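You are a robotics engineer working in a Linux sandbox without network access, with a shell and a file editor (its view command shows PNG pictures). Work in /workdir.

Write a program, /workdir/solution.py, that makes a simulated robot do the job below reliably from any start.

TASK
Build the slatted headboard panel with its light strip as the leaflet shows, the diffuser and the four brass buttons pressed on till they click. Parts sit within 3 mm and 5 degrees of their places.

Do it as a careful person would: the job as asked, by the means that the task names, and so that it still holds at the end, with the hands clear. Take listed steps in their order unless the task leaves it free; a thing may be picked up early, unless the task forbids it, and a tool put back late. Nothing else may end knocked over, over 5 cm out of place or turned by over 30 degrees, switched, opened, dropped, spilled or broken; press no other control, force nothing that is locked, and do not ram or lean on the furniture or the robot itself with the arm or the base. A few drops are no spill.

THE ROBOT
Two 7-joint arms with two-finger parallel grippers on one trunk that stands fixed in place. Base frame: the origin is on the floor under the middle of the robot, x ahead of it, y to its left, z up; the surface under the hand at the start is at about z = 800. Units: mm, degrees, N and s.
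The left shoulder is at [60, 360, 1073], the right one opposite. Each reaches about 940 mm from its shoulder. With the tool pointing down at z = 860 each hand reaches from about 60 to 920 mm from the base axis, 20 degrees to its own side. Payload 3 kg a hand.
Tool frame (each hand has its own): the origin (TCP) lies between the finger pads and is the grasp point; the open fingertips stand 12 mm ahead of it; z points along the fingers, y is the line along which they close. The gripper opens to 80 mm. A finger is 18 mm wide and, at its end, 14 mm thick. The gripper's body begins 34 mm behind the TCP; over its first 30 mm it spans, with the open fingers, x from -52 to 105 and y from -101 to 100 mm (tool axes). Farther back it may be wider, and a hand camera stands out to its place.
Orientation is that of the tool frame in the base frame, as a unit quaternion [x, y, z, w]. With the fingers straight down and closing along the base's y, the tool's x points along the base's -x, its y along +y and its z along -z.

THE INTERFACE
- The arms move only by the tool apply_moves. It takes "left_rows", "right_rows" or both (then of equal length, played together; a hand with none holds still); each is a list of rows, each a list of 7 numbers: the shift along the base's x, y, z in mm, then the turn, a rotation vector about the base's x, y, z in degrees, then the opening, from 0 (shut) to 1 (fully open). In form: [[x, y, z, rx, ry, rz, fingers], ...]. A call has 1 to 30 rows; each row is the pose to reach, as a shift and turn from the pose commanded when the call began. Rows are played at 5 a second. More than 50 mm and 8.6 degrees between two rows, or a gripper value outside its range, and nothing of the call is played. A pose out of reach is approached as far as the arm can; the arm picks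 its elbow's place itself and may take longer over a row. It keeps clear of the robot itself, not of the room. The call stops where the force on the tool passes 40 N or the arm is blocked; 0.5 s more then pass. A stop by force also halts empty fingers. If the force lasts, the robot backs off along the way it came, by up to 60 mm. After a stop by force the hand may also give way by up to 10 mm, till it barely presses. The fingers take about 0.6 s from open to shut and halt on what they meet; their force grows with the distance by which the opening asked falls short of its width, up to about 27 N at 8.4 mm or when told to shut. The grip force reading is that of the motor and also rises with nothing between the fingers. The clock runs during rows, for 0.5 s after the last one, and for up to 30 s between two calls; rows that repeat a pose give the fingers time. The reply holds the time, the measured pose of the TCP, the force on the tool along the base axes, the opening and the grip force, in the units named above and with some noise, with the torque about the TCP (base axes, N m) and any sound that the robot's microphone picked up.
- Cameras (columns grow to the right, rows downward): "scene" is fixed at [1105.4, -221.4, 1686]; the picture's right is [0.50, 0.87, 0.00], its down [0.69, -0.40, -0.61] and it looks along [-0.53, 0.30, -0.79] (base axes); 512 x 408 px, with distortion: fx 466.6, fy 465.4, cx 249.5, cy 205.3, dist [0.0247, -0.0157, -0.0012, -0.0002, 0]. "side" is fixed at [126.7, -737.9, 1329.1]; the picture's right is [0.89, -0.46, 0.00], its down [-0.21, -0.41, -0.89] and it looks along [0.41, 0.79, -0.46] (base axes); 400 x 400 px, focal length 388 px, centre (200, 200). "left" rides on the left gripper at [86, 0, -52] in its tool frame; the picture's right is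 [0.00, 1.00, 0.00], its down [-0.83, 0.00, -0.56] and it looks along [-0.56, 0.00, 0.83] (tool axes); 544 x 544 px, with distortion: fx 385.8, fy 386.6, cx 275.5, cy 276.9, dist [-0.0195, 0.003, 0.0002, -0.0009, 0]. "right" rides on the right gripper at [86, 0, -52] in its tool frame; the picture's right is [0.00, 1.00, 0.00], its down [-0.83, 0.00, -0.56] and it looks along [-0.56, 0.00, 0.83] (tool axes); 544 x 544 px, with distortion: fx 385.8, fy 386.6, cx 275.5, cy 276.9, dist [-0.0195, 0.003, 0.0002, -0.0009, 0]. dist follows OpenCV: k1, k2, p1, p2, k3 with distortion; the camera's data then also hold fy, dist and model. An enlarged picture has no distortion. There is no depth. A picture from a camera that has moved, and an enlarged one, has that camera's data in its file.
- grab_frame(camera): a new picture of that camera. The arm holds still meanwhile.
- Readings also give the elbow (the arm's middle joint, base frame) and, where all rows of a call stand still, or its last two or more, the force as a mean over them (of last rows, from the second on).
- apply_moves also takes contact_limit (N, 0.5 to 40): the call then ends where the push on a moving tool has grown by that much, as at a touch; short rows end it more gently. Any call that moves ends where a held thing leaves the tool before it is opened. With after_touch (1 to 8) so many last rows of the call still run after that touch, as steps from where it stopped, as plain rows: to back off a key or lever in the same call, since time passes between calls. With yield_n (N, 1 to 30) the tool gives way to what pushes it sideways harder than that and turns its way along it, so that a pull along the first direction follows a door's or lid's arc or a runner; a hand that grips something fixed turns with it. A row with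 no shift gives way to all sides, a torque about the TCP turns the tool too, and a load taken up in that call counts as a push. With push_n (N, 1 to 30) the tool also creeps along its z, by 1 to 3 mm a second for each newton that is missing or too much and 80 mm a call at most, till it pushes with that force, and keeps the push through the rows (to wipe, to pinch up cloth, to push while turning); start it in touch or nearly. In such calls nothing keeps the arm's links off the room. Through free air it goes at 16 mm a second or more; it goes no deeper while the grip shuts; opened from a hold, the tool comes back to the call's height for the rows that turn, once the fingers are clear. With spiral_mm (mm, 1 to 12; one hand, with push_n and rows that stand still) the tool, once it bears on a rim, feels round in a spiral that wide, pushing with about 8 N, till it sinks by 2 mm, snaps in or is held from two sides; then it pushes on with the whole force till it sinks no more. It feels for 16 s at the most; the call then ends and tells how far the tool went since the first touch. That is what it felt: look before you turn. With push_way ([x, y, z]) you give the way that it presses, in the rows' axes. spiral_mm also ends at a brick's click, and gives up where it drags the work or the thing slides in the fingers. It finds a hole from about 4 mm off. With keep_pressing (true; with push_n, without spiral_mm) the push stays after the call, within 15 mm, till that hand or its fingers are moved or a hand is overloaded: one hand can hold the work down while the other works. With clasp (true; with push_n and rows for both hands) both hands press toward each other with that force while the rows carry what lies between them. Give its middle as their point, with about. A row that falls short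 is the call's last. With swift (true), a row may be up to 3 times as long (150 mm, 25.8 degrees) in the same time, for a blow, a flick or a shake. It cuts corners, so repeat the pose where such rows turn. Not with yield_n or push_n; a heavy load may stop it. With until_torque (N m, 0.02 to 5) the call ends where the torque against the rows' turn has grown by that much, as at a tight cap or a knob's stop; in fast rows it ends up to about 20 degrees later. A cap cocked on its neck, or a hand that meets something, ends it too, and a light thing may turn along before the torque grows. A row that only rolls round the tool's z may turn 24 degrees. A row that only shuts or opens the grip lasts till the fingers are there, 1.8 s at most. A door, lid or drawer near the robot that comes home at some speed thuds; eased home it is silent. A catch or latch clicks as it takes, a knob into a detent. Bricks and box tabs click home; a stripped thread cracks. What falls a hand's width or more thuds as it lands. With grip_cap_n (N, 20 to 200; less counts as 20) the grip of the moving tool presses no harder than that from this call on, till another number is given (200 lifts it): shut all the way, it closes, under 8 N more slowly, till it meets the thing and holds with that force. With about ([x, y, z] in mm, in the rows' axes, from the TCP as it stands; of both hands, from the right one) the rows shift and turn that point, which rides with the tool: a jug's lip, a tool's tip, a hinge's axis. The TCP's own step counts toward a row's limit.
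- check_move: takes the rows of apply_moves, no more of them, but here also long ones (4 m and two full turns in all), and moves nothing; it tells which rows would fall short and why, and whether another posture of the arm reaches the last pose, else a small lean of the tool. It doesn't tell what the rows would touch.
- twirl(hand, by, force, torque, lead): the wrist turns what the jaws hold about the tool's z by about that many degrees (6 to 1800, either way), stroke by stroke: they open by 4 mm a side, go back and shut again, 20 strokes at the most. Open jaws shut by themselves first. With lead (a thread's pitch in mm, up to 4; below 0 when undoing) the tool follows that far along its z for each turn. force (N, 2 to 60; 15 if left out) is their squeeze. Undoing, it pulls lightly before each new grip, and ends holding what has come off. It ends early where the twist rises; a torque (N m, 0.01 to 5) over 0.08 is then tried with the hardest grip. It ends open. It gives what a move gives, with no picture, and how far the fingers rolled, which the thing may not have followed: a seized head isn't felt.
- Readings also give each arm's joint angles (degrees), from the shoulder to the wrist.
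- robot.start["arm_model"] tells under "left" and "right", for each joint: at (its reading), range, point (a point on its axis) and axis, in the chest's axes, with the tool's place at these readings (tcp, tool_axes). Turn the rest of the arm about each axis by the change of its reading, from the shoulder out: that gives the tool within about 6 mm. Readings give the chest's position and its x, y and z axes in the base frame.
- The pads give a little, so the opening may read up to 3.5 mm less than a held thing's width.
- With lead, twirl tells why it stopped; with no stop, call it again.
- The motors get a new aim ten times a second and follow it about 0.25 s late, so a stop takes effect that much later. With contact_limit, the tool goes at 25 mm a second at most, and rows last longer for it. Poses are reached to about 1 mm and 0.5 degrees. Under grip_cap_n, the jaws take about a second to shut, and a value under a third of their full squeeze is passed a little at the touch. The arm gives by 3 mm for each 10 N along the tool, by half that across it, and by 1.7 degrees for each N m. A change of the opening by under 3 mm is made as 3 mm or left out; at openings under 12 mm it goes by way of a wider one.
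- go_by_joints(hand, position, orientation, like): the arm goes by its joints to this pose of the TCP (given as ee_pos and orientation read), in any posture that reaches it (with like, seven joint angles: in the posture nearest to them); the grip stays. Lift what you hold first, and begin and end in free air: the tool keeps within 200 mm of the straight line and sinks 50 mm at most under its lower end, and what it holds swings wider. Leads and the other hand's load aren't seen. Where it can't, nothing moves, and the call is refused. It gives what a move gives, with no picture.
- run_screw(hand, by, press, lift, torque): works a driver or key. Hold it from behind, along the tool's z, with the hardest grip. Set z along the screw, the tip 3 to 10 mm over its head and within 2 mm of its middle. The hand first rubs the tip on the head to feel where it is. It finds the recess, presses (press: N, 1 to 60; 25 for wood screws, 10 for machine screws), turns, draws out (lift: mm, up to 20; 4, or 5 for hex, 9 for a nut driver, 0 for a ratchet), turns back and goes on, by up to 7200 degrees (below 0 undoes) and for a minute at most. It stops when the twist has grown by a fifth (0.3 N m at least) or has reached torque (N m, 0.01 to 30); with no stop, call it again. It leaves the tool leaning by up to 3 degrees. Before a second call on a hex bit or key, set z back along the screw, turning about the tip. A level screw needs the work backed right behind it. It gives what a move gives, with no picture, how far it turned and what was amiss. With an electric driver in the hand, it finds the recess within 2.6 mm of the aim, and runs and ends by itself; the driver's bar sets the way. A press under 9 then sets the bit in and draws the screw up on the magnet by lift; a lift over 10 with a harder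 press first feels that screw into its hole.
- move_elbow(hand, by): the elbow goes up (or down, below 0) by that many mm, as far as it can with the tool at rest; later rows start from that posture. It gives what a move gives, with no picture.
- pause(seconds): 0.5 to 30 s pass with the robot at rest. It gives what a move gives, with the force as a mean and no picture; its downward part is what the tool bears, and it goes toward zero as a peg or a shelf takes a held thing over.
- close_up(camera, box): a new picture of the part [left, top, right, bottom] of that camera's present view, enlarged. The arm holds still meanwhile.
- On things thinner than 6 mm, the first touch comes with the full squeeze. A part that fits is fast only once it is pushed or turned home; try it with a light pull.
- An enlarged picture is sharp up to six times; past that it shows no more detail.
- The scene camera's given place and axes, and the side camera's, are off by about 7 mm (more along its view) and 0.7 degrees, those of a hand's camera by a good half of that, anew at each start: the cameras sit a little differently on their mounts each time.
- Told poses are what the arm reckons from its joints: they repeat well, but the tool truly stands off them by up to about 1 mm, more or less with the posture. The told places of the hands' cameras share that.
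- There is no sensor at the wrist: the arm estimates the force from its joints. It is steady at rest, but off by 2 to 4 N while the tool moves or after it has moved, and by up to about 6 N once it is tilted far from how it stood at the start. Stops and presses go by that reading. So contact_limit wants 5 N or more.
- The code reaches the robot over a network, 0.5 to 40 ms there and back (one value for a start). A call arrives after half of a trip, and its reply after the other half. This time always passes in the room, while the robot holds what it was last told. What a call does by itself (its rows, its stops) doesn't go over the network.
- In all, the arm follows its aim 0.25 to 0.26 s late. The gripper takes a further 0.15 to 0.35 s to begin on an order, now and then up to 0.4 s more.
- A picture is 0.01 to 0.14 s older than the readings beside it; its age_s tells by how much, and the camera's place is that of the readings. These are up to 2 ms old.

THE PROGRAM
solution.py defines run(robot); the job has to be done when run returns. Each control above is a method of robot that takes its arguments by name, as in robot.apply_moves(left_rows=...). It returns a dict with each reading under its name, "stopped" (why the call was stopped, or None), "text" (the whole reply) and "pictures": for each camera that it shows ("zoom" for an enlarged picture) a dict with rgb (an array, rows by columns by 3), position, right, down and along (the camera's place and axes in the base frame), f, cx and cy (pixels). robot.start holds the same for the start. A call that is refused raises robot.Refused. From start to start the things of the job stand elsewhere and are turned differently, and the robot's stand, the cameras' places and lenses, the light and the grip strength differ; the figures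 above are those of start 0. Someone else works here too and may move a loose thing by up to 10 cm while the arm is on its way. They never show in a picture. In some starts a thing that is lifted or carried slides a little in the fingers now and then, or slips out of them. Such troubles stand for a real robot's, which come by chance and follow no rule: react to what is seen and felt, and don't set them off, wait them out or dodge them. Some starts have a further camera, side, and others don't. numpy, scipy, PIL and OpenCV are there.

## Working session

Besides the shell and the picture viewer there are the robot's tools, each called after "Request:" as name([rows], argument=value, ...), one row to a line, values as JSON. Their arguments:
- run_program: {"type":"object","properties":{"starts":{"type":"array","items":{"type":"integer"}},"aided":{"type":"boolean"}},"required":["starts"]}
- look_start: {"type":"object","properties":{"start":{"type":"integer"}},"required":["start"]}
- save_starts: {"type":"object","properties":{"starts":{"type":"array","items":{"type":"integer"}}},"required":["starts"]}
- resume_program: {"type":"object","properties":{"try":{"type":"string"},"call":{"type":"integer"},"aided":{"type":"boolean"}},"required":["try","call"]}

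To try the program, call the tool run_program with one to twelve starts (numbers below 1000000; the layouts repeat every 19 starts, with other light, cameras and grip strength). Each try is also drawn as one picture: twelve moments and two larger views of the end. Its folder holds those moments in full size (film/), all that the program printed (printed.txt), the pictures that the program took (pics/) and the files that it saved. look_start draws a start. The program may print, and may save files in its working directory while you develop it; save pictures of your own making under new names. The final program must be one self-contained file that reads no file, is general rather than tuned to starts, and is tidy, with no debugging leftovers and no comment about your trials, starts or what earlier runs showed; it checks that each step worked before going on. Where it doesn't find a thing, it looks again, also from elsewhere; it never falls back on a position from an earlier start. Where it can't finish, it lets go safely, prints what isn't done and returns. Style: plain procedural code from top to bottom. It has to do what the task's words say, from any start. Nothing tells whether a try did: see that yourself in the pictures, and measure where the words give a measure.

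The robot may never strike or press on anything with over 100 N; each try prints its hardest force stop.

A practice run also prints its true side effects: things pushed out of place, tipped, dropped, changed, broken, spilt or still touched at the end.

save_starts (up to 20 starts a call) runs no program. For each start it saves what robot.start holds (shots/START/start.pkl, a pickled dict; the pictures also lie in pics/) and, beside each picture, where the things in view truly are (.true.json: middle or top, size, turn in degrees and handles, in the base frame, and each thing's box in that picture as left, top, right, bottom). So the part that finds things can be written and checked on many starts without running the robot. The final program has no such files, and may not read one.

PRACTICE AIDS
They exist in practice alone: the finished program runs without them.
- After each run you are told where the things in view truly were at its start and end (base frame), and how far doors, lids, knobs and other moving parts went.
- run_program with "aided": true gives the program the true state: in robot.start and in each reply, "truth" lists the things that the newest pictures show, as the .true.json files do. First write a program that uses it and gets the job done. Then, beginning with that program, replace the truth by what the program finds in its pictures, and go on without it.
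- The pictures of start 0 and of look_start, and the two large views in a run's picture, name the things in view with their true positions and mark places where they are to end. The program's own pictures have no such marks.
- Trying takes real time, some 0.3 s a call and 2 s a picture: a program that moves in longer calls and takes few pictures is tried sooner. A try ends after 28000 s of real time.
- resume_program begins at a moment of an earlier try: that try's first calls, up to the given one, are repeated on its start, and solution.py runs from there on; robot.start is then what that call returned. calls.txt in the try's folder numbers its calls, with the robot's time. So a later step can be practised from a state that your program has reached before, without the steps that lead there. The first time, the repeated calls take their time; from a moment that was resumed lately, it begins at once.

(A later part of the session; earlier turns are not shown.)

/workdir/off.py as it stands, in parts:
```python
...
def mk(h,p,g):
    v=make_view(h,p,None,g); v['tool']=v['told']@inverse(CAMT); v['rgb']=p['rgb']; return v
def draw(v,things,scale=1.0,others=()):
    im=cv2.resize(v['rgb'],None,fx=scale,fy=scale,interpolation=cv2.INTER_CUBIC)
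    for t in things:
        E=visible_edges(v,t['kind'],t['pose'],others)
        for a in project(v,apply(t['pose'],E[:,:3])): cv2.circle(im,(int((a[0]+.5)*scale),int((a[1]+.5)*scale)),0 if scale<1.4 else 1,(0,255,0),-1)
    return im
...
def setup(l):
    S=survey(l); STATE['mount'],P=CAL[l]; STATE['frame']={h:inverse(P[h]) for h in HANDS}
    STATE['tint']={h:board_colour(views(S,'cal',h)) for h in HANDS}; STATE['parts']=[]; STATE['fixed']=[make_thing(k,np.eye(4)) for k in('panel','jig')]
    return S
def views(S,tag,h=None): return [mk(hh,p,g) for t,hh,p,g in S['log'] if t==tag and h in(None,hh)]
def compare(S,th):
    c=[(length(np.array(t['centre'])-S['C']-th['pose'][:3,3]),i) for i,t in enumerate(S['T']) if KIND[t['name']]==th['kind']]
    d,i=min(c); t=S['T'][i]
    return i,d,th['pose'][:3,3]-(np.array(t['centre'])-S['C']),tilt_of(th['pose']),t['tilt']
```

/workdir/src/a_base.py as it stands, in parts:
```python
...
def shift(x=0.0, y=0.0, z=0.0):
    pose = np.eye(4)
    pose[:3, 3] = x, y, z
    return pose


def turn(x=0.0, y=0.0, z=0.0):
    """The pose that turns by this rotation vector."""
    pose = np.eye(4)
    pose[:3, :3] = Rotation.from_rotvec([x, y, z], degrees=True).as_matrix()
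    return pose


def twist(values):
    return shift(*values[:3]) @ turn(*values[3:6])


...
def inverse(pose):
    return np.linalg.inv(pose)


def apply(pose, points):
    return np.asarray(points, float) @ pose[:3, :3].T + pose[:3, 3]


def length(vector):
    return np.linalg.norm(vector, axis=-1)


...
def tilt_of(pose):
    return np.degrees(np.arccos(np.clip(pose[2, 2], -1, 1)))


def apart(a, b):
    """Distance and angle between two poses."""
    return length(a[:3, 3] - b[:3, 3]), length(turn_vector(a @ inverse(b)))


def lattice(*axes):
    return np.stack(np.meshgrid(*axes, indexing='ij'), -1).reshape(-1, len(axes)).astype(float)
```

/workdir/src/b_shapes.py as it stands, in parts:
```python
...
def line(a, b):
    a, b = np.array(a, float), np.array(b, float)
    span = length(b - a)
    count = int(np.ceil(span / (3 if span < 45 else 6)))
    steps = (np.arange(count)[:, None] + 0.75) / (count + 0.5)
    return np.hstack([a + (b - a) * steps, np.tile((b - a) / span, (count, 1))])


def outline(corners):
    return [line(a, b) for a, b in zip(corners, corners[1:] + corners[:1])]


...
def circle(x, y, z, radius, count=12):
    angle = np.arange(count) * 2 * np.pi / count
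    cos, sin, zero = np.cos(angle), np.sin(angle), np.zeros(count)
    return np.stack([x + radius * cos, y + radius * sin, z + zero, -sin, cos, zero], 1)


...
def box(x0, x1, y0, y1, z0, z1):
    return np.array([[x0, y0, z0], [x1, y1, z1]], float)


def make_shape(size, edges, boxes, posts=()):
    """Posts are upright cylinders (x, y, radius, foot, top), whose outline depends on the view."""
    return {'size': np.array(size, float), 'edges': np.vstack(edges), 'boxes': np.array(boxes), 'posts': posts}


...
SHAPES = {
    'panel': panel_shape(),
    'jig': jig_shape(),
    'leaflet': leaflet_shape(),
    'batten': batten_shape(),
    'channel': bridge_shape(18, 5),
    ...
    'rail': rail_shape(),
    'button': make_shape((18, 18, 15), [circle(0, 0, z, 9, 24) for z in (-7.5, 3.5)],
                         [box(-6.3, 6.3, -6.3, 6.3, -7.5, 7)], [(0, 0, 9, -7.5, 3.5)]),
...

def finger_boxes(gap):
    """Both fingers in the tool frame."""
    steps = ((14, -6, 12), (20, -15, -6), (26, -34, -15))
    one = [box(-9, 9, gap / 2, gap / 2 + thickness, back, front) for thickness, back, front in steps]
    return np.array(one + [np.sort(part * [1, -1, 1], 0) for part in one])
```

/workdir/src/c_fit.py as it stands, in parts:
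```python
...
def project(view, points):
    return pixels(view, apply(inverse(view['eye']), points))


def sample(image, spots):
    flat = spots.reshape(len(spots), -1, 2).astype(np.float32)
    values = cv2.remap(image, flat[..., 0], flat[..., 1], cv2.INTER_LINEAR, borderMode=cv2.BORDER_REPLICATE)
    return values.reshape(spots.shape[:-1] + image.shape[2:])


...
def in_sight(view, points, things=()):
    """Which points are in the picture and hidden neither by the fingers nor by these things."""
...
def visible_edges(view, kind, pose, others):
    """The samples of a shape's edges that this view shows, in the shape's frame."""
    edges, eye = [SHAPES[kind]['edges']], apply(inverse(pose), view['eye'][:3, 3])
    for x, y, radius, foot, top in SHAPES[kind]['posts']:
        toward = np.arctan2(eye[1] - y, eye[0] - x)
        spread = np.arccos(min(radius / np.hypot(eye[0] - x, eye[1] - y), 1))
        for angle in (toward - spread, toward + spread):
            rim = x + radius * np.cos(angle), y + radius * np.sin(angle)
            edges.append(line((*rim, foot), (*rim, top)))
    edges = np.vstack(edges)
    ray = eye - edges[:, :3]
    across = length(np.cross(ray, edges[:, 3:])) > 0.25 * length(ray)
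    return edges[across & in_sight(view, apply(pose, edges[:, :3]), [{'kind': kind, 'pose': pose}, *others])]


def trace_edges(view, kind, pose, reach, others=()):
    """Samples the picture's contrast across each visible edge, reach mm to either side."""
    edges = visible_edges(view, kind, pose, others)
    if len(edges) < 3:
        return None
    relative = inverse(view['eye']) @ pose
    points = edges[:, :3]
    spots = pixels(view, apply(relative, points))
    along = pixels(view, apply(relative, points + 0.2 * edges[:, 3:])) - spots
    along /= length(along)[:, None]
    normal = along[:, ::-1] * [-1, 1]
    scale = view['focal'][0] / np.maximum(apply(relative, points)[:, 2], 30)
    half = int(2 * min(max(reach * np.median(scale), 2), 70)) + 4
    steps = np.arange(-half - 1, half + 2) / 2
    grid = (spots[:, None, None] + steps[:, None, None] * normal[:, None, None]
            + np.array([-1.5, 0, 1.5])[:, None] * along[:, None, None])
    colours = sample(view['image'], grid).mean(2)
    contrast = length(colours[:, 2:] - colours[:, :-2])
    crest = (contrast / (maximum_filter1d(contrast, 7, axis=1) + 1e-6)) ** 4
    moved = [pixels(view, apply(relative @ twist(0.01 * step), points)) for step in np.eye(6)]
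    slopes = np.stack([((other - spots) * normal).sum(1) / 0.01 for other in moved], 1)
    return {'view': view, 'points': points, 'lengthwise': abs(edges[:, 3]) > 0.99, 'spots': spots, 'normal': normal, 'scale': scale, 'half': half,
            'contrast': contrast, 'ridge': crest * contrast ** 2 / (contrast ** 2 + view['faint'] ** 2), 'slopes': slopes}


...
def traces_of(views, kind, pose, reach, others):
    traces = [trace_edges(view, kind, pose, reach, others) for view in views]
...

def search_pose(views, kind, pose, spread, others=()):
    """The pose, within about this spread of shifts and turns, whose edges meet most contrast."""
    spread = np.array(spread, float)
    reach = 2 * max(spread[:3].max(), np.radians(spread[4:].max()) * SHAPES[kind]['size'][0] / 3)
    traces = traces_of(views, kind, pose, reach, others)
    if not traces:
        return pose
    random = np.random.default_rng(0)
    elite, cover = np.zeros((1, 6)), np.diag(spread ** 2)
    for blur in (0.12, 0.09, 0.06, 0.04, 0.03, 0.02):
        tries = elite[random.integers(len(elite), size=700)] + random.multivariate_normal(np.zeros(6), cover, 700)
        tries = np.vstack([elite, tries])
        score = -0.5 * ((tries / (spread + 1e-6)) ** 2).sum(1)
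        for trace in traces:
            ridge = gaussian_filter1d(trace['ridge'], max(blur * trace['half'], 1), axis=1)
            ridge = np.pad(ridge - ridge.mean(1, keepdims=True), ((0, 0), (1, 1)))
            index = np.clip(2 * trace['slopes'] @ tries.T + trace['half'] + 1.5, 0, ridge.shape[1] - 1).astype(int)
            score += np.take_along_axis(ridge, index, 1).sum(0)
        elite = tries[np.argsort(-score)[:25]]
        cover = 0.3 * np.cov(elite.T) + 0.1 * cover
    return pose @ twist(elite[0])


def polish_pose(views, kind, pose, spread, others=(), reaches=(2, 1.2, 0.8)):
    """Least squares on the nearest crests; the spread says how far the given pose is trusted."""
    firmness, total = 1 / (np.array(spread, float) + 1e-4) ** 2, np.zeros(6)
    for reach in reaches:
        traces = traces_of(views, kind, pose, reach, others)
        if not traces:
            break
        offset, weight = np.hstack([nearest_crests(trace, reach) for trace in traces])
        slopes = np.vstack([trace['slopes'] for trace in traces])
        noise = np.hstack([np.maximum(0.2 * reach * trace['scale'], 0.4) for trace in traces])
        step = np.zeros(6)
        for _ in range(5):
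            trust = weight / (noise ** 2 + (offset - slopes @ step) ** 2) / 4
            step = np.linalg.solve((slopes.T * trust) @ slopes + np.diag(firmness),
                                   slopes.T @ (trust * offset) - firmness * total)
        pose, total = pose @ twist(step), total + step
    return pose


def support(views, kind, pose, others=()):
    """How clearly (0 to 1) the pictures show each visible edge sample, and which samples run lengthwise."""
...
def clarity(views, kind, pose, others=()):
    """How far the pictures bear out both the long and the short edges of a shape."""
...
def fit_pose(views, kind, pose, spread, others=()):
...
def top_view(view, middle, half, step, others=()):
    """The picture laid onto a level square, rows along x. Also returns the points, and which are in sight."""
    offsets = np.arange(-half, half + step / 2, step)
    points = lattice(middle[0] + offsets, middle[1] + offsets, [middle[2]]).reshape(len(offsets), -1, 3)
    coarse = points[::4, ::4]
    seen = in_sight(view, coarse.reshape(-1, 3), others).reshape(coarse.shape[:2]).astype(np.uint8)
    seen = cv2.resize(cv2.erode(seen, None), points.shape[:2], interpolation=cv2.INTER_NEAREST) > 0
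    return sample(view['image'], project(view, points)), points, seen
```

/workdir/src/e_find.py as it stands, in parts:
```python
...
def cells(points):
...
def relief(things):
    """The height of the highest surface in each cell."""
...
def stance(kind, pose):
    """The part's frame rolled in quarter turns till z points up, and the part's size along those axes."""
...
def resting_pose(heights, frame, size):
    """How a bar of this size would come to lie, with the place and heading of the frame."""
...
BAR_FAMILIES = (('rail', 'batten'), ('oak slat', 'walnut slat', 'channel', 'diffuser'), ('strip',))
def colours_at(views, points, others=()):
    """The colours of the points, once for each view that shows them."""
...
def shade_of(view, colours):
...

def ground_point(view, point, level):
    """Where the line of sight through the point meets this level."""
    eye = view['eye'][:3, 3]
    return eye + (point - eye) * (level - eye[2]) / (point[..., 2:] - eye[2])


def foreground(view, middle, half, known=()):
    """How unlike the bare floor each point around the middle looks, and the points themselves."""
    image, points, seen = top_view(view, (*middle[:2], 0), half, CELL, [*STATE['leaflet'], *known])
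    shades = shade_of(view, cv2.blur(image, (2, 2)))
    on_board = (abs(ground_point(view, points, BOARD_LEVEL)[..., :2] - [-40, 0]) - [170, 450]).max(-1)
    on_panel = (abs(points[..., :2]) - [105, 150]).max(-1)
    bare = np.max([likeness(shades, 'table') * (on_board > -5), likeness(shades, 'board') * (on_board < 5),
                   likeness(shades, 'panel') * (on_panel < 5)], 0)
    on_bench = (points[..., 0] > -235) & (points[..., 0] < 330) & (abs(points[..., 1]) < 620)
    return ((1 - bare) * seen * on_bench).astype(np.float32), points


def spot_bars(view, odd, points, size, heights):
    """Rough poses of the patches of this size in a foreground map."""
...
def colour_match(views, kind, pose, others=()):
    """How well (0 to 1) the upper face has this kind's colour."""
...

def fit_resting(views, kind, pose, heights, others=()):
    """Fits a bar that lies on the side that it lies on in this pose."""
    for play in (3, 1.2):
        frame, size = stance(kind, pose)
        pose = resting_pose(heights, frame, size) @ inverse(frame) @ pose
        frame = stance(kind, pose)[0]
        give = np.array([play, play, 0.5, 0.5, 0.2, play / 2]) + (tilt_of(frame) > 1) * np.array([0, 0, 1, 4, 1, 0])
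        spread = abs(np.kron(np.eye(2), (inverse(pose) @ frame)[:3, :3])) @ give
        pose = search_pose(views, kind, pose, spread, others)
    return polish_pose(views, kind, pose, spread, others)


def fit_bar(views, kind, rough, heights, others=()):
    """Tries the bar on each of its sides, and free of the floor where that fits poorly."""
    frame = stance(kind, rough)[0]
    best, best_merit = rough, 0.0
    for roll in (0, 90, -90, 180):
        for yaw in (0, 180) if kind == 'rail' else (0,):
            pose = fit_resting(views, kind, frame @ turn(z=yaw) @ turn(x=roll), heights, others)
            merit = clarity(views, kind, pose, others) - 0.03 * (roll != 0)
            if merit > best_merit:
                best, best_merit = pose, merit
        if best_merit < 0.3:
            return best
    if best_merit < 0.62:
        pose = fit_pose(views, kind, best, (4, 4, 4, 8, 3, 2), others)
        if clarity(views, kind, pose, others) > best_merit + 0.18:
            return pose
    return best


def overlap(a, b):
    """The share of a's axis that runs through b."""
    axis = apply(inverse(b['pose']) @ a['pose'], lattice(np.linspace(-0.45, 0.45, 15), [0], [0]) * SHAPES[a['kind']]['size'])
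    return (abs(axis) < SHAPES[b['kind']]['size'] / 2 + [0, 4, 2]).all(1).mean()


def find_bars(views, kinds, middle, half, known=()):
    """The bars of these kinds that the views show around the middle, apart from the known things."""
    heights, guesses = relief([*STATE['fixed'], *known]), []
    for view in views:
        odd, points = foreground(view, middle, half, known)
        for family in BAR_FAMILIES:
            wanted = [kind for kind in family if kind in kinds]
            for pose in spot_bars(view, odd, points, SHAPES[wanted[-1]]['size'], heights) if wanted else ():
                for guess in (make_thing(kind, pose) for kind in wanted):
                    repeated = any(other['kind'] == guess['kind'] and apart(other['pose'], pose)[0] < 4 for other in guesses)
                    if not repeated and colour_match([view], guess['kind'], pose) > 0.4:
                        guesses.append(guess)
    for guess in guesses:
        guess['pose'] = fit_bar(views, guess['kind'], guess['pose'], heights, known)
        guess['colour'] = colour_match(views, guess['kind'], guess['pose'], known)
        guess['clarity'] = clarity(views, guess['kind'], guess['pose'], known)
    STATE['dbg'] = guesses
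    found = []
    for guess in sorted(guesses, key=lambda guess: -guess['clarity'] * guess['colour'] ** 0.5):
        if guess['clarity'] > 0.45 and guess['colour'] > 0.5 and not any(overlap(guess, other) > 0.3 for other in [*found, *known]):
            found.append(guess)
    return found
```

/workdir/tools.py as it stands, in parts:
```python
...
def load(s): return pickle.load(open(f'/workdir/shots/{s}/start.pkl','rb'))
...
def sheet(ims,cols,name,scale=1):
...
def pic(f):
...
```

View /workdir/v/a.png

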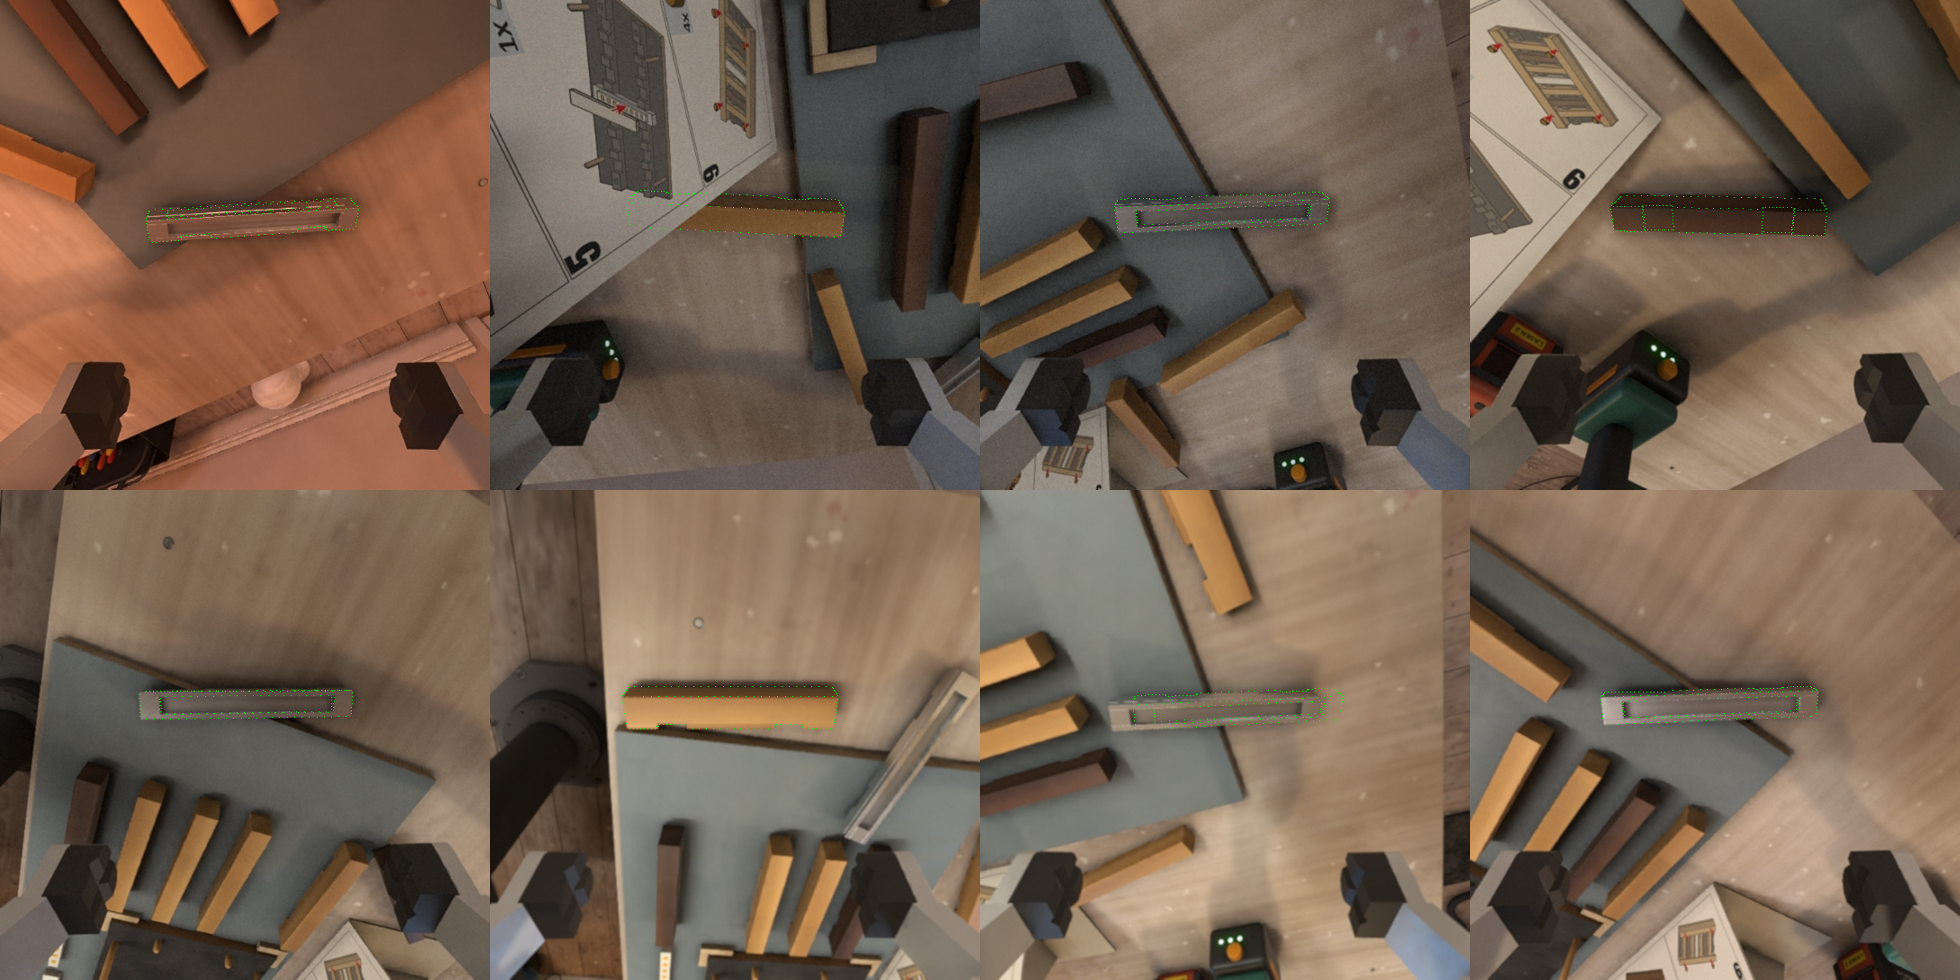

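```bash
cd /workdir; python - <<'E'
s=open('src/c_fit.py').read()
a=s.index('def search_pose'); b=s.index('def polish_pose')
s=s[:a]+'''def search_pose(views, kind, pose, spread, others=()):
    """The pose, within about this spread of shifts and turns, whose edges meet most contrast."""
    spread = np.array(spread, float)
    size = SHAPES[kind]['size']
    sweeps = spread * [1, 1, 1, size[1] / 115, size[0] / 170, size[0] / 170]
    traces = traces_of(views, kind, pose, 2.2 * sweeps.max(), others)
    if not traces:
        return pose
    random = np.random.default_rng(0)
    elite, cover = np.zeros((1, 6)), np.diag(spread ** 2)
    coarseness = min(800 ** (-sweeps.max() / sweeps.sum()), 0.1)
    for stage in range(5 if coarseness > 0.02 else 2):
        tries = elite[random.integers(len(elite), size=800)] + random.multivariate_normal(np.zeros(6), cover, 800)
        tries = np.vstack([elite, tries])
        score = -0.5 * ((tries / (spread + 1e-6)) ** 2).sum(1)
        for trace in traces:
            ridge = gaussian_filter1d(trace['ridge'], max(coarseness * 0.65 ** stage * trace['half'], 1.2), axis=1)
            ridge = np.pad(ridge - ridge.mean(1, keepdims=True), ((0, 0), (1, 1)))
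            index = np.clip(2 * trace['slopes'] @ tries.T + trace['half'] + 1.5, 0, ridge.shape[1] - 1).astype(int)
            score += np.take_along_axis(ridge, index, 1).sum(0)
        elite = tries[np.argsort(-score)[:25]]
        cover = 0.3 * np.cov(elite.T) + 0.1 * cover
    return pose @ twist(elite[0])


'''+s[b:]
s=s.replace("seen = in_sight(view, coarse.reshape(-1, 3), others).reshape","seen = in_sight(view, ground_point(view, coarse.reshape(-1, 3), TABLE_LEVEL), others).reshape")
e=open('src/e_find.py').read()
a=e.index('def ground_point'); b=e.index('def foreground'); gp=e[a:b]; e=e[:a]+e[b:]
s=s.replace('def sample(',gp+'def sample(')
open('src/c_fit.py','w').write(s)
s=e
a=s.index('def fit_resting'); b=s.index('def overlap')
s=s[:a]+'''def fit_resting(views, kind, pose, heights, others=()):
    """Fits a bar that lies on the side that it lies on in this pose: across, lengthwise, then all over."""
    for give in ((0, 3.5, 0, 0, 0, 2), (12, 0, 0, 0, 0, 0), (1, 1.2, 0.5, 0.5, 0.2, 0.6)):
        frame, size = stance(kind, pose)
        pose = resting_pose(heights, frame, size) @ inverse(frame) @ pose
        frame = stance(kind, pose)[0]
        if tilt_of(frame) > 0.5 and give[1]:
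            give = np.add(give, (0, 0, 1, 3, 0.7, 0))
        spread = abs(np.kron(np.eye(2), (inverse(pose) @ frame)[:3, :3])) @ give
        pose = search_pose(views, kind, pose, spread, others)
    return polish_pose(views, kind, pose, spread, others)


def fit_bar(views, kind, rough, heights, others=()):
    """Tries the bar on each of its sides, and free of the floor where that fits poorly."""
    frame = stance(kind, rough)[0]
    best, best_merit = rough, 0.0
    for roll in (0, 90, -90, 180, 0):
        for yaw in (0, 180) if kind == 'rail' else (0,):
            pose = fit_resting(views, kind, frame @ turn(z=yaw) @ turn(x=roll), heights, others)
            merit = clarity(views, kind, pose, others) - 0.03 * (roll != 0) - 0.03 * (roll == 180)
            if merit > best_merit:
                best, best_merit = pose, merit
        if not 0.25 < best_merit < 0.82:
            return best
        frame = stance(kind, best)[0]
    if best_merit < 0.62:
        pose = fit_pose(views, kind, best, (4, 4, 4, 8, 3, 2), others)
        if clarity(views, kind, pose, others) > best_merit + 0.18:
            return pose
    return best


'''+s[b:]
a=s.index("def find_bars")
s=s[:a]+'''def find_bars(views, kinds, middle, half, known=()):
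    """The bars of these kinds that the views show around the middle, apart from the known things."""
    heights, others, guesses = relief([*STATE['fixed'], *known]), [*STATE['leaflet'], *known], []
    for view in views:
        odd, points = foreground(view, middle, half, others)
        for family in BAR_FAMILIES:
            wanted = [kind for kind in family if kind in kinds]
            for pose in spot_bars(view, odd, points, SHAPES[wanted[-1]]['size'], heights) if wanted else ():
                for guess in (make_thing(kind, pose) for kind in wanted):
                    explained = any(other['clarity'] > 0.8 and overlap(guess, other) > 0.6 for other in guesses)
                    if not explained and colour_match([view], guess['kind'], pose) > 0.4:
                        guess['pose'] = fit_bar(views, guess['kind'], pose, heights, others)
                        guess['colour'] = colour_match(views, guess['kind'], guess['pose'], others)
                        guess['clarity'] = clarity(views, guess['kind'], guess['pose'], others) * min(guess['colour'] + 0.3, 1)
                        guesses.append(guess)
    STATE['dbg'] = guesses
    found = []
    for guess in sorted(guesses, key=lambda guess: -guess['clarity'] - 0.2 * guess['colour']):
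        if guess['clarity'] > 0.45 and guess['colour'] > 0.5 and not any(overlap(guess, other) > 0.3 for other in [*found, *known]):
            found.append(guess)
    return found


'''
s=s.replace("def foreground(view, middle, half, known=()):","def foreground(view, middle, half, others):").replace("[*STATE['leaflet'], *known])\n    shades","others)\n    shades")
open('src/e_find.py','w').write(s)
E
export OMP_NUM_THREADS=1 OPENBLAS_NUM_THREADS=1; time python t4.py; time python t6.py
```

```text
time 39.9 guesses 43.68421052631579
MISS (5, 'walnut slat', array([-197.,  369.,    1.]), 0)
rail True 38 d [1.1 2.8] tilt [0. 1.] clar [0.86 0.89 0.96 0.98] col [0.9  0.91 0.97 1.  ]
batten True 38 d [1.2 3. ] tilt [0. 1.] clar [0.84 0.85 0.88 0.92] col [0.89 0.9  0.93 0.97]
batten False 9 d [150.2 350.8] tilt [179. 180.] clar [0.45 0.47 0.51 0.59] col [0.56 0.57 0.59 0.75]
oak slat True 76 d [1.3 3.4] tilt [1. 4.] clar [0.7  0.75 0.88 0.97] col [0.89 0.94 0.99 1.  ]
oak slat False 3 d [605.1 605.7] tilt [89. 90.] clar [0.45 0.46 0.46 0.49] col [0.52 0.52 0.52 0.54]
walnut slat True 37 d [1.3 4.6] tilt [1. 2.] clar [0.6  0.8  0.87 0.94] col [0.66 0.76 0.92 0.98]
walnut slat False 5 d [101.6 696.5] tilt [0. 6.] clar [0.45 0.46 0.49 0.5 ] col [0.65 0.65 0.65 0.7 ]
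channel True 19 d [1.9 4.1] tilt [1. 7.] clar [0.53 0.64 0.77 0.87] col [0.82 0.89 0.98 1.  ]
channel False 27 d [421.3 967.6] tilt [ 10. 118.] clar [0.45 0.46 0.49 0.6 ] col [0.56 0.61 0.77 0.88]
diffuser False 4 d [511.2 534.4] tilt [44. 89.] clar [0.5  0.55 0.67 0.75] col [0.7  0.72 0.77 0.81]
strip True 3 d [2.4 2.6] tilt [0. 1.] clar [0.8  0.81 0.83 0.91] col [0.72 0.75 0.87 0.91]
strip False 2 d [447.6 464.9] tilt [90. 90.] clar [0.45 0.46 0.47 0.48] col [0.63 0.65 0.75 0.87]
off (1, 'oak slat') [3.37 4.   0.79 0.99] 5
off (2, 'channel') [1.88 6.98 0.82 0.99] 0
off (4, 'channel') [4.08 1.03 0.78 0.98] 0
off (5, 'batten') [3.01 0.8  0.88 0.94] 0
off (6, 'walnut slat') [4.62 1.36 0.87 0.88] 6
off (7, 'channel') [3.21 1.21 0.74 0.83] 0
off (10, 'channel') [3.37 1.42 0.81 0.97] 0
off (12, 'channel') [3.17 3.76 0.74 0.82] 13
off (14, 'channel') [3.24 1.3  0.8  0.99] 8
off (16, 'channel') [4.03 0.53 0.7  0.99] 0
false (12, 'diffuser') [259. 246. -14.] [0.75 0.81]
false (5, 'channel') [166.  90.  -4.] [0.6  0.88]
false (9, 'diffuser') [231. 261. -14.] [0.68 0.75]
false (8, 'diffuser') [-159. -133.   -7.] [0.67 0.7 ]
false (11, 'channel') [173. 103.  -6.] [0.54 0.85]
false (10, 'channel') [150.  87.   0.] [0.53 0.87]
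false (17, 'channel') [146.  95.   2.] [0.53 0.84]
false (1, 'channel') [168.  94.  -5.] [0.5  0.88]
(1, 'channel', 2, 9) 8 [-2.01 -0.11  2.07  0.75  0.97]
(6, 'channel', 2, 16) 21 [-0.95 -0.41  0.98  0.74  0.88]
(8, 'oak slat', 2, 90) 90 [-3.45 -0.19  0.81  0.85  0.97]
(8, 'channel', 2, 8) 9 [-3.3   1.07  3.43  0.77  0.97]
(12, 'channel', 2, 13) 14 [-1.03  0.35  2.04  0.7   0.89]
(14, 'channel', 2, 8) 8 [-1.82  0.24  2.26  0.79  0.98]
41 [0.66 0.73 0.84 0.93]
real	6m21.257s
user	12m13.969s
sys	0m3.302s

real	0m42.295s
user	1m10.670s
sys	0m4.143s
```

```bash
cd /workdir; cat > t7.py <<'E'
from off import *
ims=[]
for l in (0,1,8,13,7,4,11,14):
    S=setup(l); V=views(S,'button')
    for v in V[:4 if l in(1,8) else 2]:
        sh=shade_of(v,v['image']); m=np.clip(sh[...,2]*200,0,255).astype(np.uint8)
        ims.append(np.hstack([cv2.resize(v['rgb'],(190,190)),np.dstack([cv2.resize(m,(190,190))]*3)]))
sheet(ims,5,'v/a.png')
E
python t7.py
```

```text
(no output)
```

View /workdir/v/a.png

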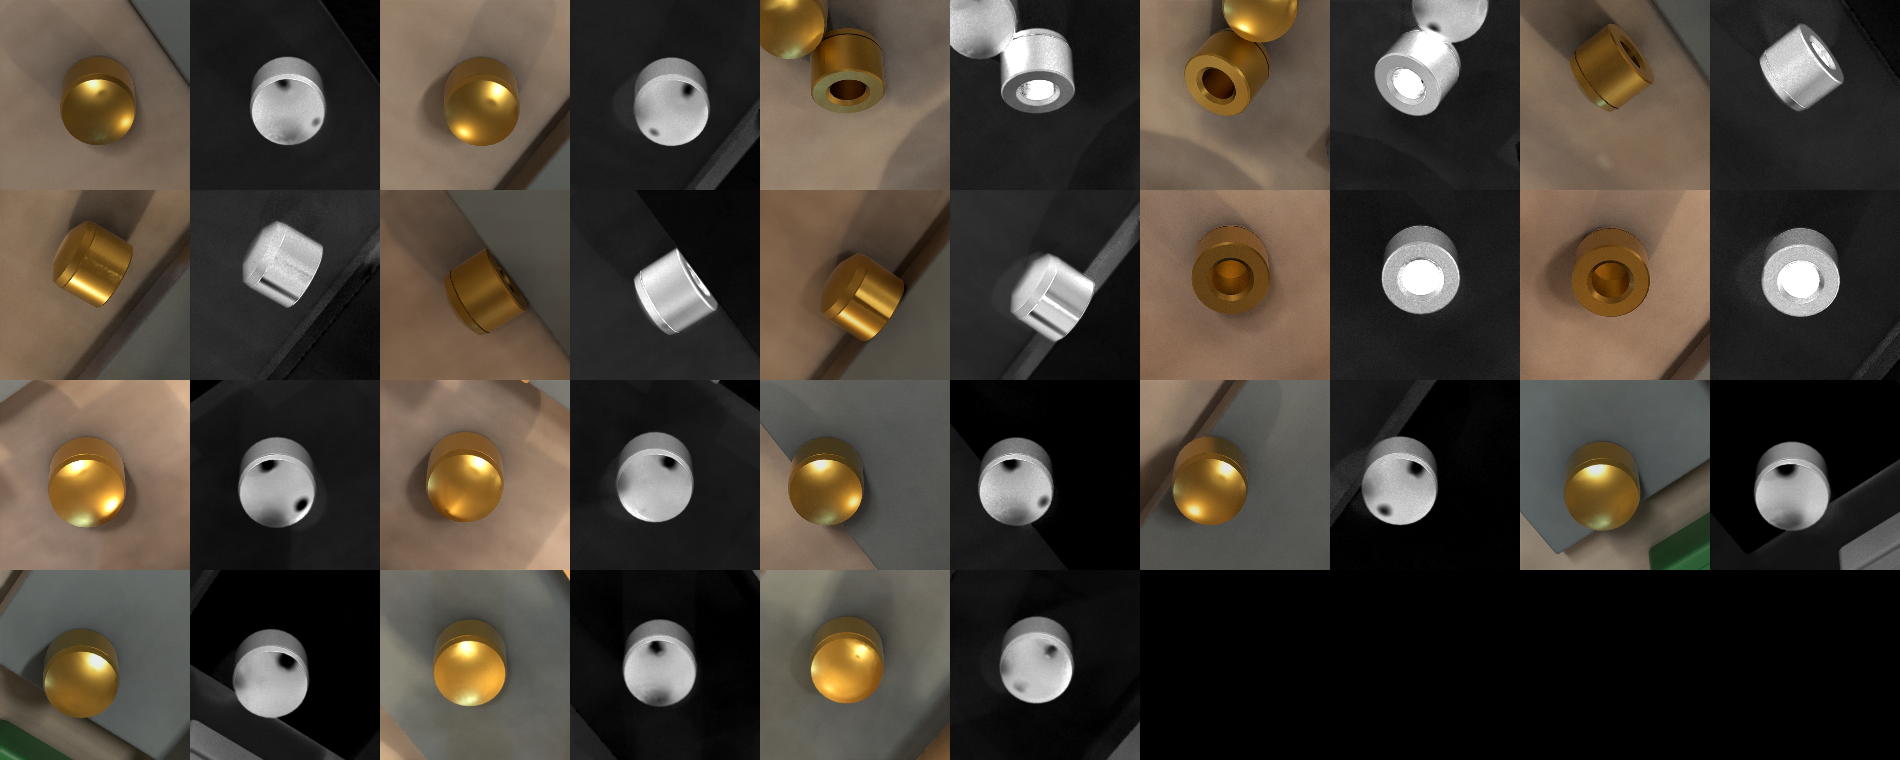

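```bash
cd /workdir; python - <<'E'
s=open('src/b_shapes.py').read()
a=s.index("    'button': make_shape"); b=s.index("}\n\n\ndef finger_boxes")
s=s[:a]+"""    'button': make_shape((18, 18, 15), [circle(0, 0, -7.5, 9, 28)], [box(-8, 8, -8, 8, -7.5, 7.5)]),
"""+s[b:]
s=s.replace('''def finger_boxes''','''def post_edges(eye, x, y, radius, foot, top):
    toward = np.arctan2(eye[1] - y, eye[0] - x)
    spread = np.arccos(min(radius / np.hypot(eye[0] - x, eye[1] - y), 1))
    rims = [(x + radius * np.cos(angle), y + radius * np.sin(angle)) for angle in (toward - spread, toward + spread)]
    return [line((*rim, foot), (*rim, top)) for rim in rims]


def button_edges(eye):
    """What this eye sees of a button: the rims of its base, hole and dome, and its outline."""
    base, shoulder = SHAPES['button']['edges'], circle(0, 0, 3.7, 9, 28)
    outward = base[:, :3] * [1 / 9, 1 / 9, 0]
    side_seen = ((eye - base[:, :3]) * outward).sum(1) > 0
    dome_seen = ((eye - shoulder[:, :3]) * (outward + [0, 0, 1])).sum(1) > 0
    edges = [base[side_seen | (eye[2] < -7.5)], shoulder[side_seen | dome_seen]]
    if np.hypot(*eye[:2]) > 0.2 * length(eye):
        edges += post_edges(eye, 0, 0, 9, -7.5, 3.7)
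    if eye[2] < -0.25 * length(eye):
        edges.append(circle(0, 0, -7.5, 4.2, 20))
    axes = np.linalg.svd([eye - [0, 0, -5]])[2][[1, 2, 0]]
    dome = circle(0, 0, 0, 12.5, 40).reshape(-1, 2, 3) @ axes + [[0, 0, -5], [0, 0, 0]]
    return np.vstack(edges + [dome[dome[:, 0, 2] > 4.5].reshape(-1, 6)])


def finger_boxes''')
open('src/b_shapes.py','w').write(s)
s=open('src/c_fit.py').read()
a=s.index("    edges, eye = [SHAPES"); b=s.index("def trace_edges")
s=s[:a]+'''    eye, shape = apply(inverse(pose), view['eye'][:3, 3]), SHAPES[kind]
    if kind == 'button':
        edges = button_edges(eye)
    else:
        edges = np.vstack([shape['edges']] + [edge for post in shape['posts'] for edge in post_edges(eye, *post)])
        others = [{'kind': kind, 'pose': pose}, *others]
    ray = eye - edges[:, :3]
    across = length(np.cross(ray, edges[:, 3:])) > 0.25 * length(ray)
    return edges[across & in_sight(view, apply(pose, edges[:, :3]), others)]


'''+s[b:]
open('src/c_fit.py','w').write(s)
E
cat > src/f_buttons.py <<'E'
def brass(shades):
    return (np.clip((shades[..., 2] - 0.45) / 0.2, 0, 1) * (shades[..., 1] > 0.1)).astype(np.float32)


def brass_view(view):
    """The view with its colours weighed so that brass stands out and its glints don't."""
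    image = (shade_of(view, view['image']) * [20, 30, 100]).astype(np.float32)
    return {**view, 'image': image, 'faint': 3 + 2 * np.median(length(np.diff(image, axis=1)))}


def spot_buttons(view, middle, half, others):
    """Points on the lines of sight to round, brass-coloured patches."""
    image, points, seen = top_view(view, (*middle[:2], BOARD_LEVEL), half, 1.0, others)
    match = brass(shade_of(view, image)) * seen
    radius = length(lattice(*[range(-18, 19)] * 2)).reshape(37, 37)
    disc, ring = radius < 8.5, (radius > 14) & (radius < 18)
    score = cv2.filter2D(match, -1, (disc / disc.sum() - ring / ring.sum()).astype(np.float32))
    spots = []
    while score.max() > 0.4 and len(spots) < 8:
        spots.append(points[np.unravel_index(score.argmax(), score.shape)])
        score[length(points - spots[-1]) < 15] = 0
    return spots


def fit_button(views, place, others=()):
    """Tries the button standing, lying, leaning and upside down. Returns the best pose."""
    leans = [(0, 0), (180, 0)] + [(lean, yaw) for lean in (45, 90, 135) for yaw in range(0, 360, 45)]
    best, best_merit = shift(*place), -np.inf
    for lean, yaw in leans:
        pose = shift(*place) @ turn(z=yaw) @ turn(y=lean)
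        pose = search_pose(views, 'button', pose, (2, 2, 2, 0, 0, 0), others)
        give = 1 if lean % 180 == 0 else 15
        pose = polish_pose(views, 'button', pose, (2, 2, 2, give, give, 0), others, (3, 2, 1.2, 0.8))
        merit = (support(views, 'button', pose, others)[0] - 0.55).sum() + 2 * (lean == 0)
        if merit > best_merit:
            best, best_merit = pose, merit
    return best


def find_buttons(views, middle, half, known=()):
    """The buttons that the views show around the middle, apart from the known things."""
    heights, others = relief([*STATE['fixed'], *known]), [*STATE['leaflet'], *known]
    tinted, found = [brass_view(view) for view in views], []
    for view in views:
        for spot in spot_buttons(view, middle, half, others):
            for _ in range(2):
                spot = ground_point(view, spot, heights[cells(spot)] + 8)
            if any(length(spot - other['pose'][:3, 3]) < 10 for other in found):
                continue
            button = make_thing('button', fit_button(tinted, spot, others))
            values = support(tinted, 'button', button['pose'], others)[0]
            button['clarity'] = values.sum() / (len(values) + 3)
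            core = button['pose'][:3, 3] + lattice(*[(-4, 0, 4)] * 3)
            shades = np.vstack([shade_of(view, colours) for view, colours in zip(views, colours_at(views, core, others))])
            button['colour'] = brass(shades).sum() / (len(shades) + 1)
            if button['clarity'] > 0.5 and button['colour'] > 0.6 and all(apart(button['pose'], other['pose'])[0] > 10 for other in found):
                found.append(button)
    return found


E
cat > t8.py <<'E'
from off import *
from multiprocessing import Pool
DET=pickle.load(open('v/det.pkl','rb'))
def one(l):
    S=setup(l); STATE['leaflet']=[make_thing('leaflet',DET[l][4])]; o=[]
    known=[make_thing(r[1],r[7]) for r in DET[l][0] if r[2]]
    F=find_buttons(views(S,'zone','right'),np.array([0,-380]),230,known)
    o.append('%d zone %d '%(l,len(F))+' '.join('%.0f/%.0f,%d(%.2f)'%(compare(S,f)[1],*compare(S,f)[3:],f['clarity']) for f in F))
    run=glob.glob(f'runs/00[789]_start{l+19}')[0]; fs=sorted(glob.glob(run+'/pics/*.png'))
    V=[mk('right',pic(fs[i-1]),80) for i,f in enumerate(fs) if 'zoom' in f]; ims=[]
    for i in range(0,len(V)-1,2):
        W=V[i:i+2]; c=ground_point(W[0],apply(W[0]['eye'],[0,-10.5,100]),-16)
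        for f in find_buttons(W,c,30,known):
            j,d,e,a,b=compare(S,f); o.append('%s %.0f,%d(%.2f %.2f)'%(e.round(1),a,b,f['clarity'],f['colour']))
            if b or a>3:
                u,v=(project(W[0],f['pose'][:3,3])*4).astype(int); ims.append(draw(W[0],[f],4)[v-130:v+130,u-130:u+130])
    return ' | '.join(o),ims
if __name__=='__main__':
    cv2.setNumThreads(1); R=Pool(2).map(one,range(19))
    for r in R: print(r[0])
    sheet(sum([r[1] for r in R],[])[:14],7,'v/a.png')
E
export OMP_NUM_THREADS=1 OPENBLAS_NUM_THREADS=1; time python t8.py
```

```text
0 zone 4 152/131,0(0.77) 1/92,0(0.86) 2/148,0(0.75) 3/138,0(0.82) | [0.7 0.2 0.1] 0,0(0.84 0.89) | [ 0.7 -0.   0.3] 0,0(0.83 0.88)
1 zone 4 2/82,90(0.79) 18/151,151(0.78) 2/124,0(0.77) 4/113,151(0.81) | [-19.5  -4.4  -2. ] 1,151(0.86 0.98) | [-2.  -0.4 -0.9] 150,151(0.85 0.88) | [-1.7 -0.2  0.5] 87,90(0.73 0.98)
2 zone 4 2/91,0(0.75) 76/90,0(0.78) 1/88,0(0.84) 1/0,0(0.86) | [ 1.2 -0.1  0.1] 1,0(0.88 0.98) | [1.  0.  0.3] 0,0(0.87 0.95)
3 zone 4 2/93,0(0.76) 42/180,0(0.75) 2/0,0(0.85) 2/95,0(0.83) | [0.3 0.3 0.2] 0,0(0.81 0.88) | [ 0.1 -0.2  1.1] 0,0(0.87 0.86) | [-0.2 -0.   1.3] 1,0(0.84 0.83)
4 zone 4 2/180,0(0.79) 2/92,0(0.75) 116/27,0(0.82) 3/94,0(0.75) | [1.2 0.1 0.7] 0,0(0.84 0.91) | [ 1.  -0.1  0.5] 0,0(0.85 0.89)
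5 zone 4 3/136,0(0.73) 3/141,0(0.71) 110/30,0(0.77) 3/144,0(0.75) | [-3.1 -1.9  1.1] 1,0(0.73 0.91) | [-2.2 -0.4  0.6] 0,0(0.79 0.94)
6 zone 4 1/136,0(0.78) 3/140,0(0.78) 71/89,0(0.84) 1/31,0(0.86) | [-0.1  0.2  0.8] 0,0(0.86 0.86) | [-0.  -0.1  0.5] 0,0(0.88 0.86) | [-0.1 -0.3  0.6] 0,0(0.85 0.88)
7 zone 4 2/94,0(0.75) 1/20,0(0.88) 104/90,0(0.72) 1/89,0(0.77) | [ 0.2 -0.6  0.3] 0,0(0.84 0.90) | [-0.8  0.1  0.8] 1,0(0.87 0.98)
8 zone 4 1/0,0(0.76) 73/180,0(0.81) 2/92,0(0.76) 2/76,90(0.85) | [-1.2 -0.4  0.6] 81,90(0.74 0.98)
9 zone 4 1/76,0(0.78) 82/94,0(0.74) 0/18,0(0.87) 2/102,0(0.78) | [ 1.4  0.  -0.1] 0,0(0.81 0.93) | [ 1.3 -0.1  0.5] 0,0(0.79 0.95)
10 zone 4 0/18,0(0.89) 2/0,0(0.87) 3/87,0(0.80) 82/43,0(0.88) | [-0.2 -0.2  2.2] 1,0(0.84 0.95) | [0.2 0.2 1. ] 1,0(0.87 0.98)
11 zone 4 3/89,0(0.77) 2/96,0(0.87) 40/148,0(0.78) 3/146,0(0.76) | [-0.4 -0.4  1.3] 0,0(0.85 0.86) | [-0.5 -0.3  1.7] 0,0(0.78 0.87)
12 zone 4 3/86,0(0.75) 2/180,0(0.78) 59/89,0(0.81) 3/94,0(0.83) | [-0.6 -0.   1.3] 1,0(0.84 0.91) | [-0.6 -0.6  1.9] 0,0(0.87 0.89)
13 zone 4 2/180,180(0.86) 2/0,0(0.82) 116/0,180(0.84) 1/0,0(0.79) | [-1.  -0.5 -0.3] 179,180(0.84 0.98)
14 zone 4 1/20,0(0.87) 3/95,0(0.84) 47/35,0(0.83) 1/41,0(0.85) | [-1.3 -0.4  1.2] 0,0(0.84 0.97) | [-1.6  0.9  0.5] 0,0(0.81 0.98)
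15 zone 4 3/19,0(0.90) 64/97,0(0.82) 3/94,0(0.82) 1/87,0(0.76) | [-1.3 -0.6  2.3] 0,0(0.87 0.94) | [-0.9 -0.3  0.6] 1,0(0.88 0.96)
16 zone 4 2/84,0(0.74) 2/128,0(0.75) 105/139,0(0.77) 3/93,0(0.84) | [-0.3  0.6 -0.2] 1,0(0.85 0.83) | [ 0.4 -1.   0.5] 0,0(0.83 0.88)
17 zone 4 1/97,0(0.82) 76/87,0(0.74) 2/132,0(0.74) 3/123,0(0.71) | [-1.5 -0.2  1.3] 1,0(0.86 0.97) | [-1.5  0.6  1.1] 1,0(0.85 0.98)
18 zone 4 2/23,0(0.86) 1/96,0(0.71) 3/95,0(0.82) 248/90,0(0.77) | [-0.5  0.2  0.4] 0,0(0.86 0.95) | [-0.7  0.3 -0.6] 1,0(0.83 0.98)
real	1m10.034s
user	2m7.582s
sys	0m1.405s
```

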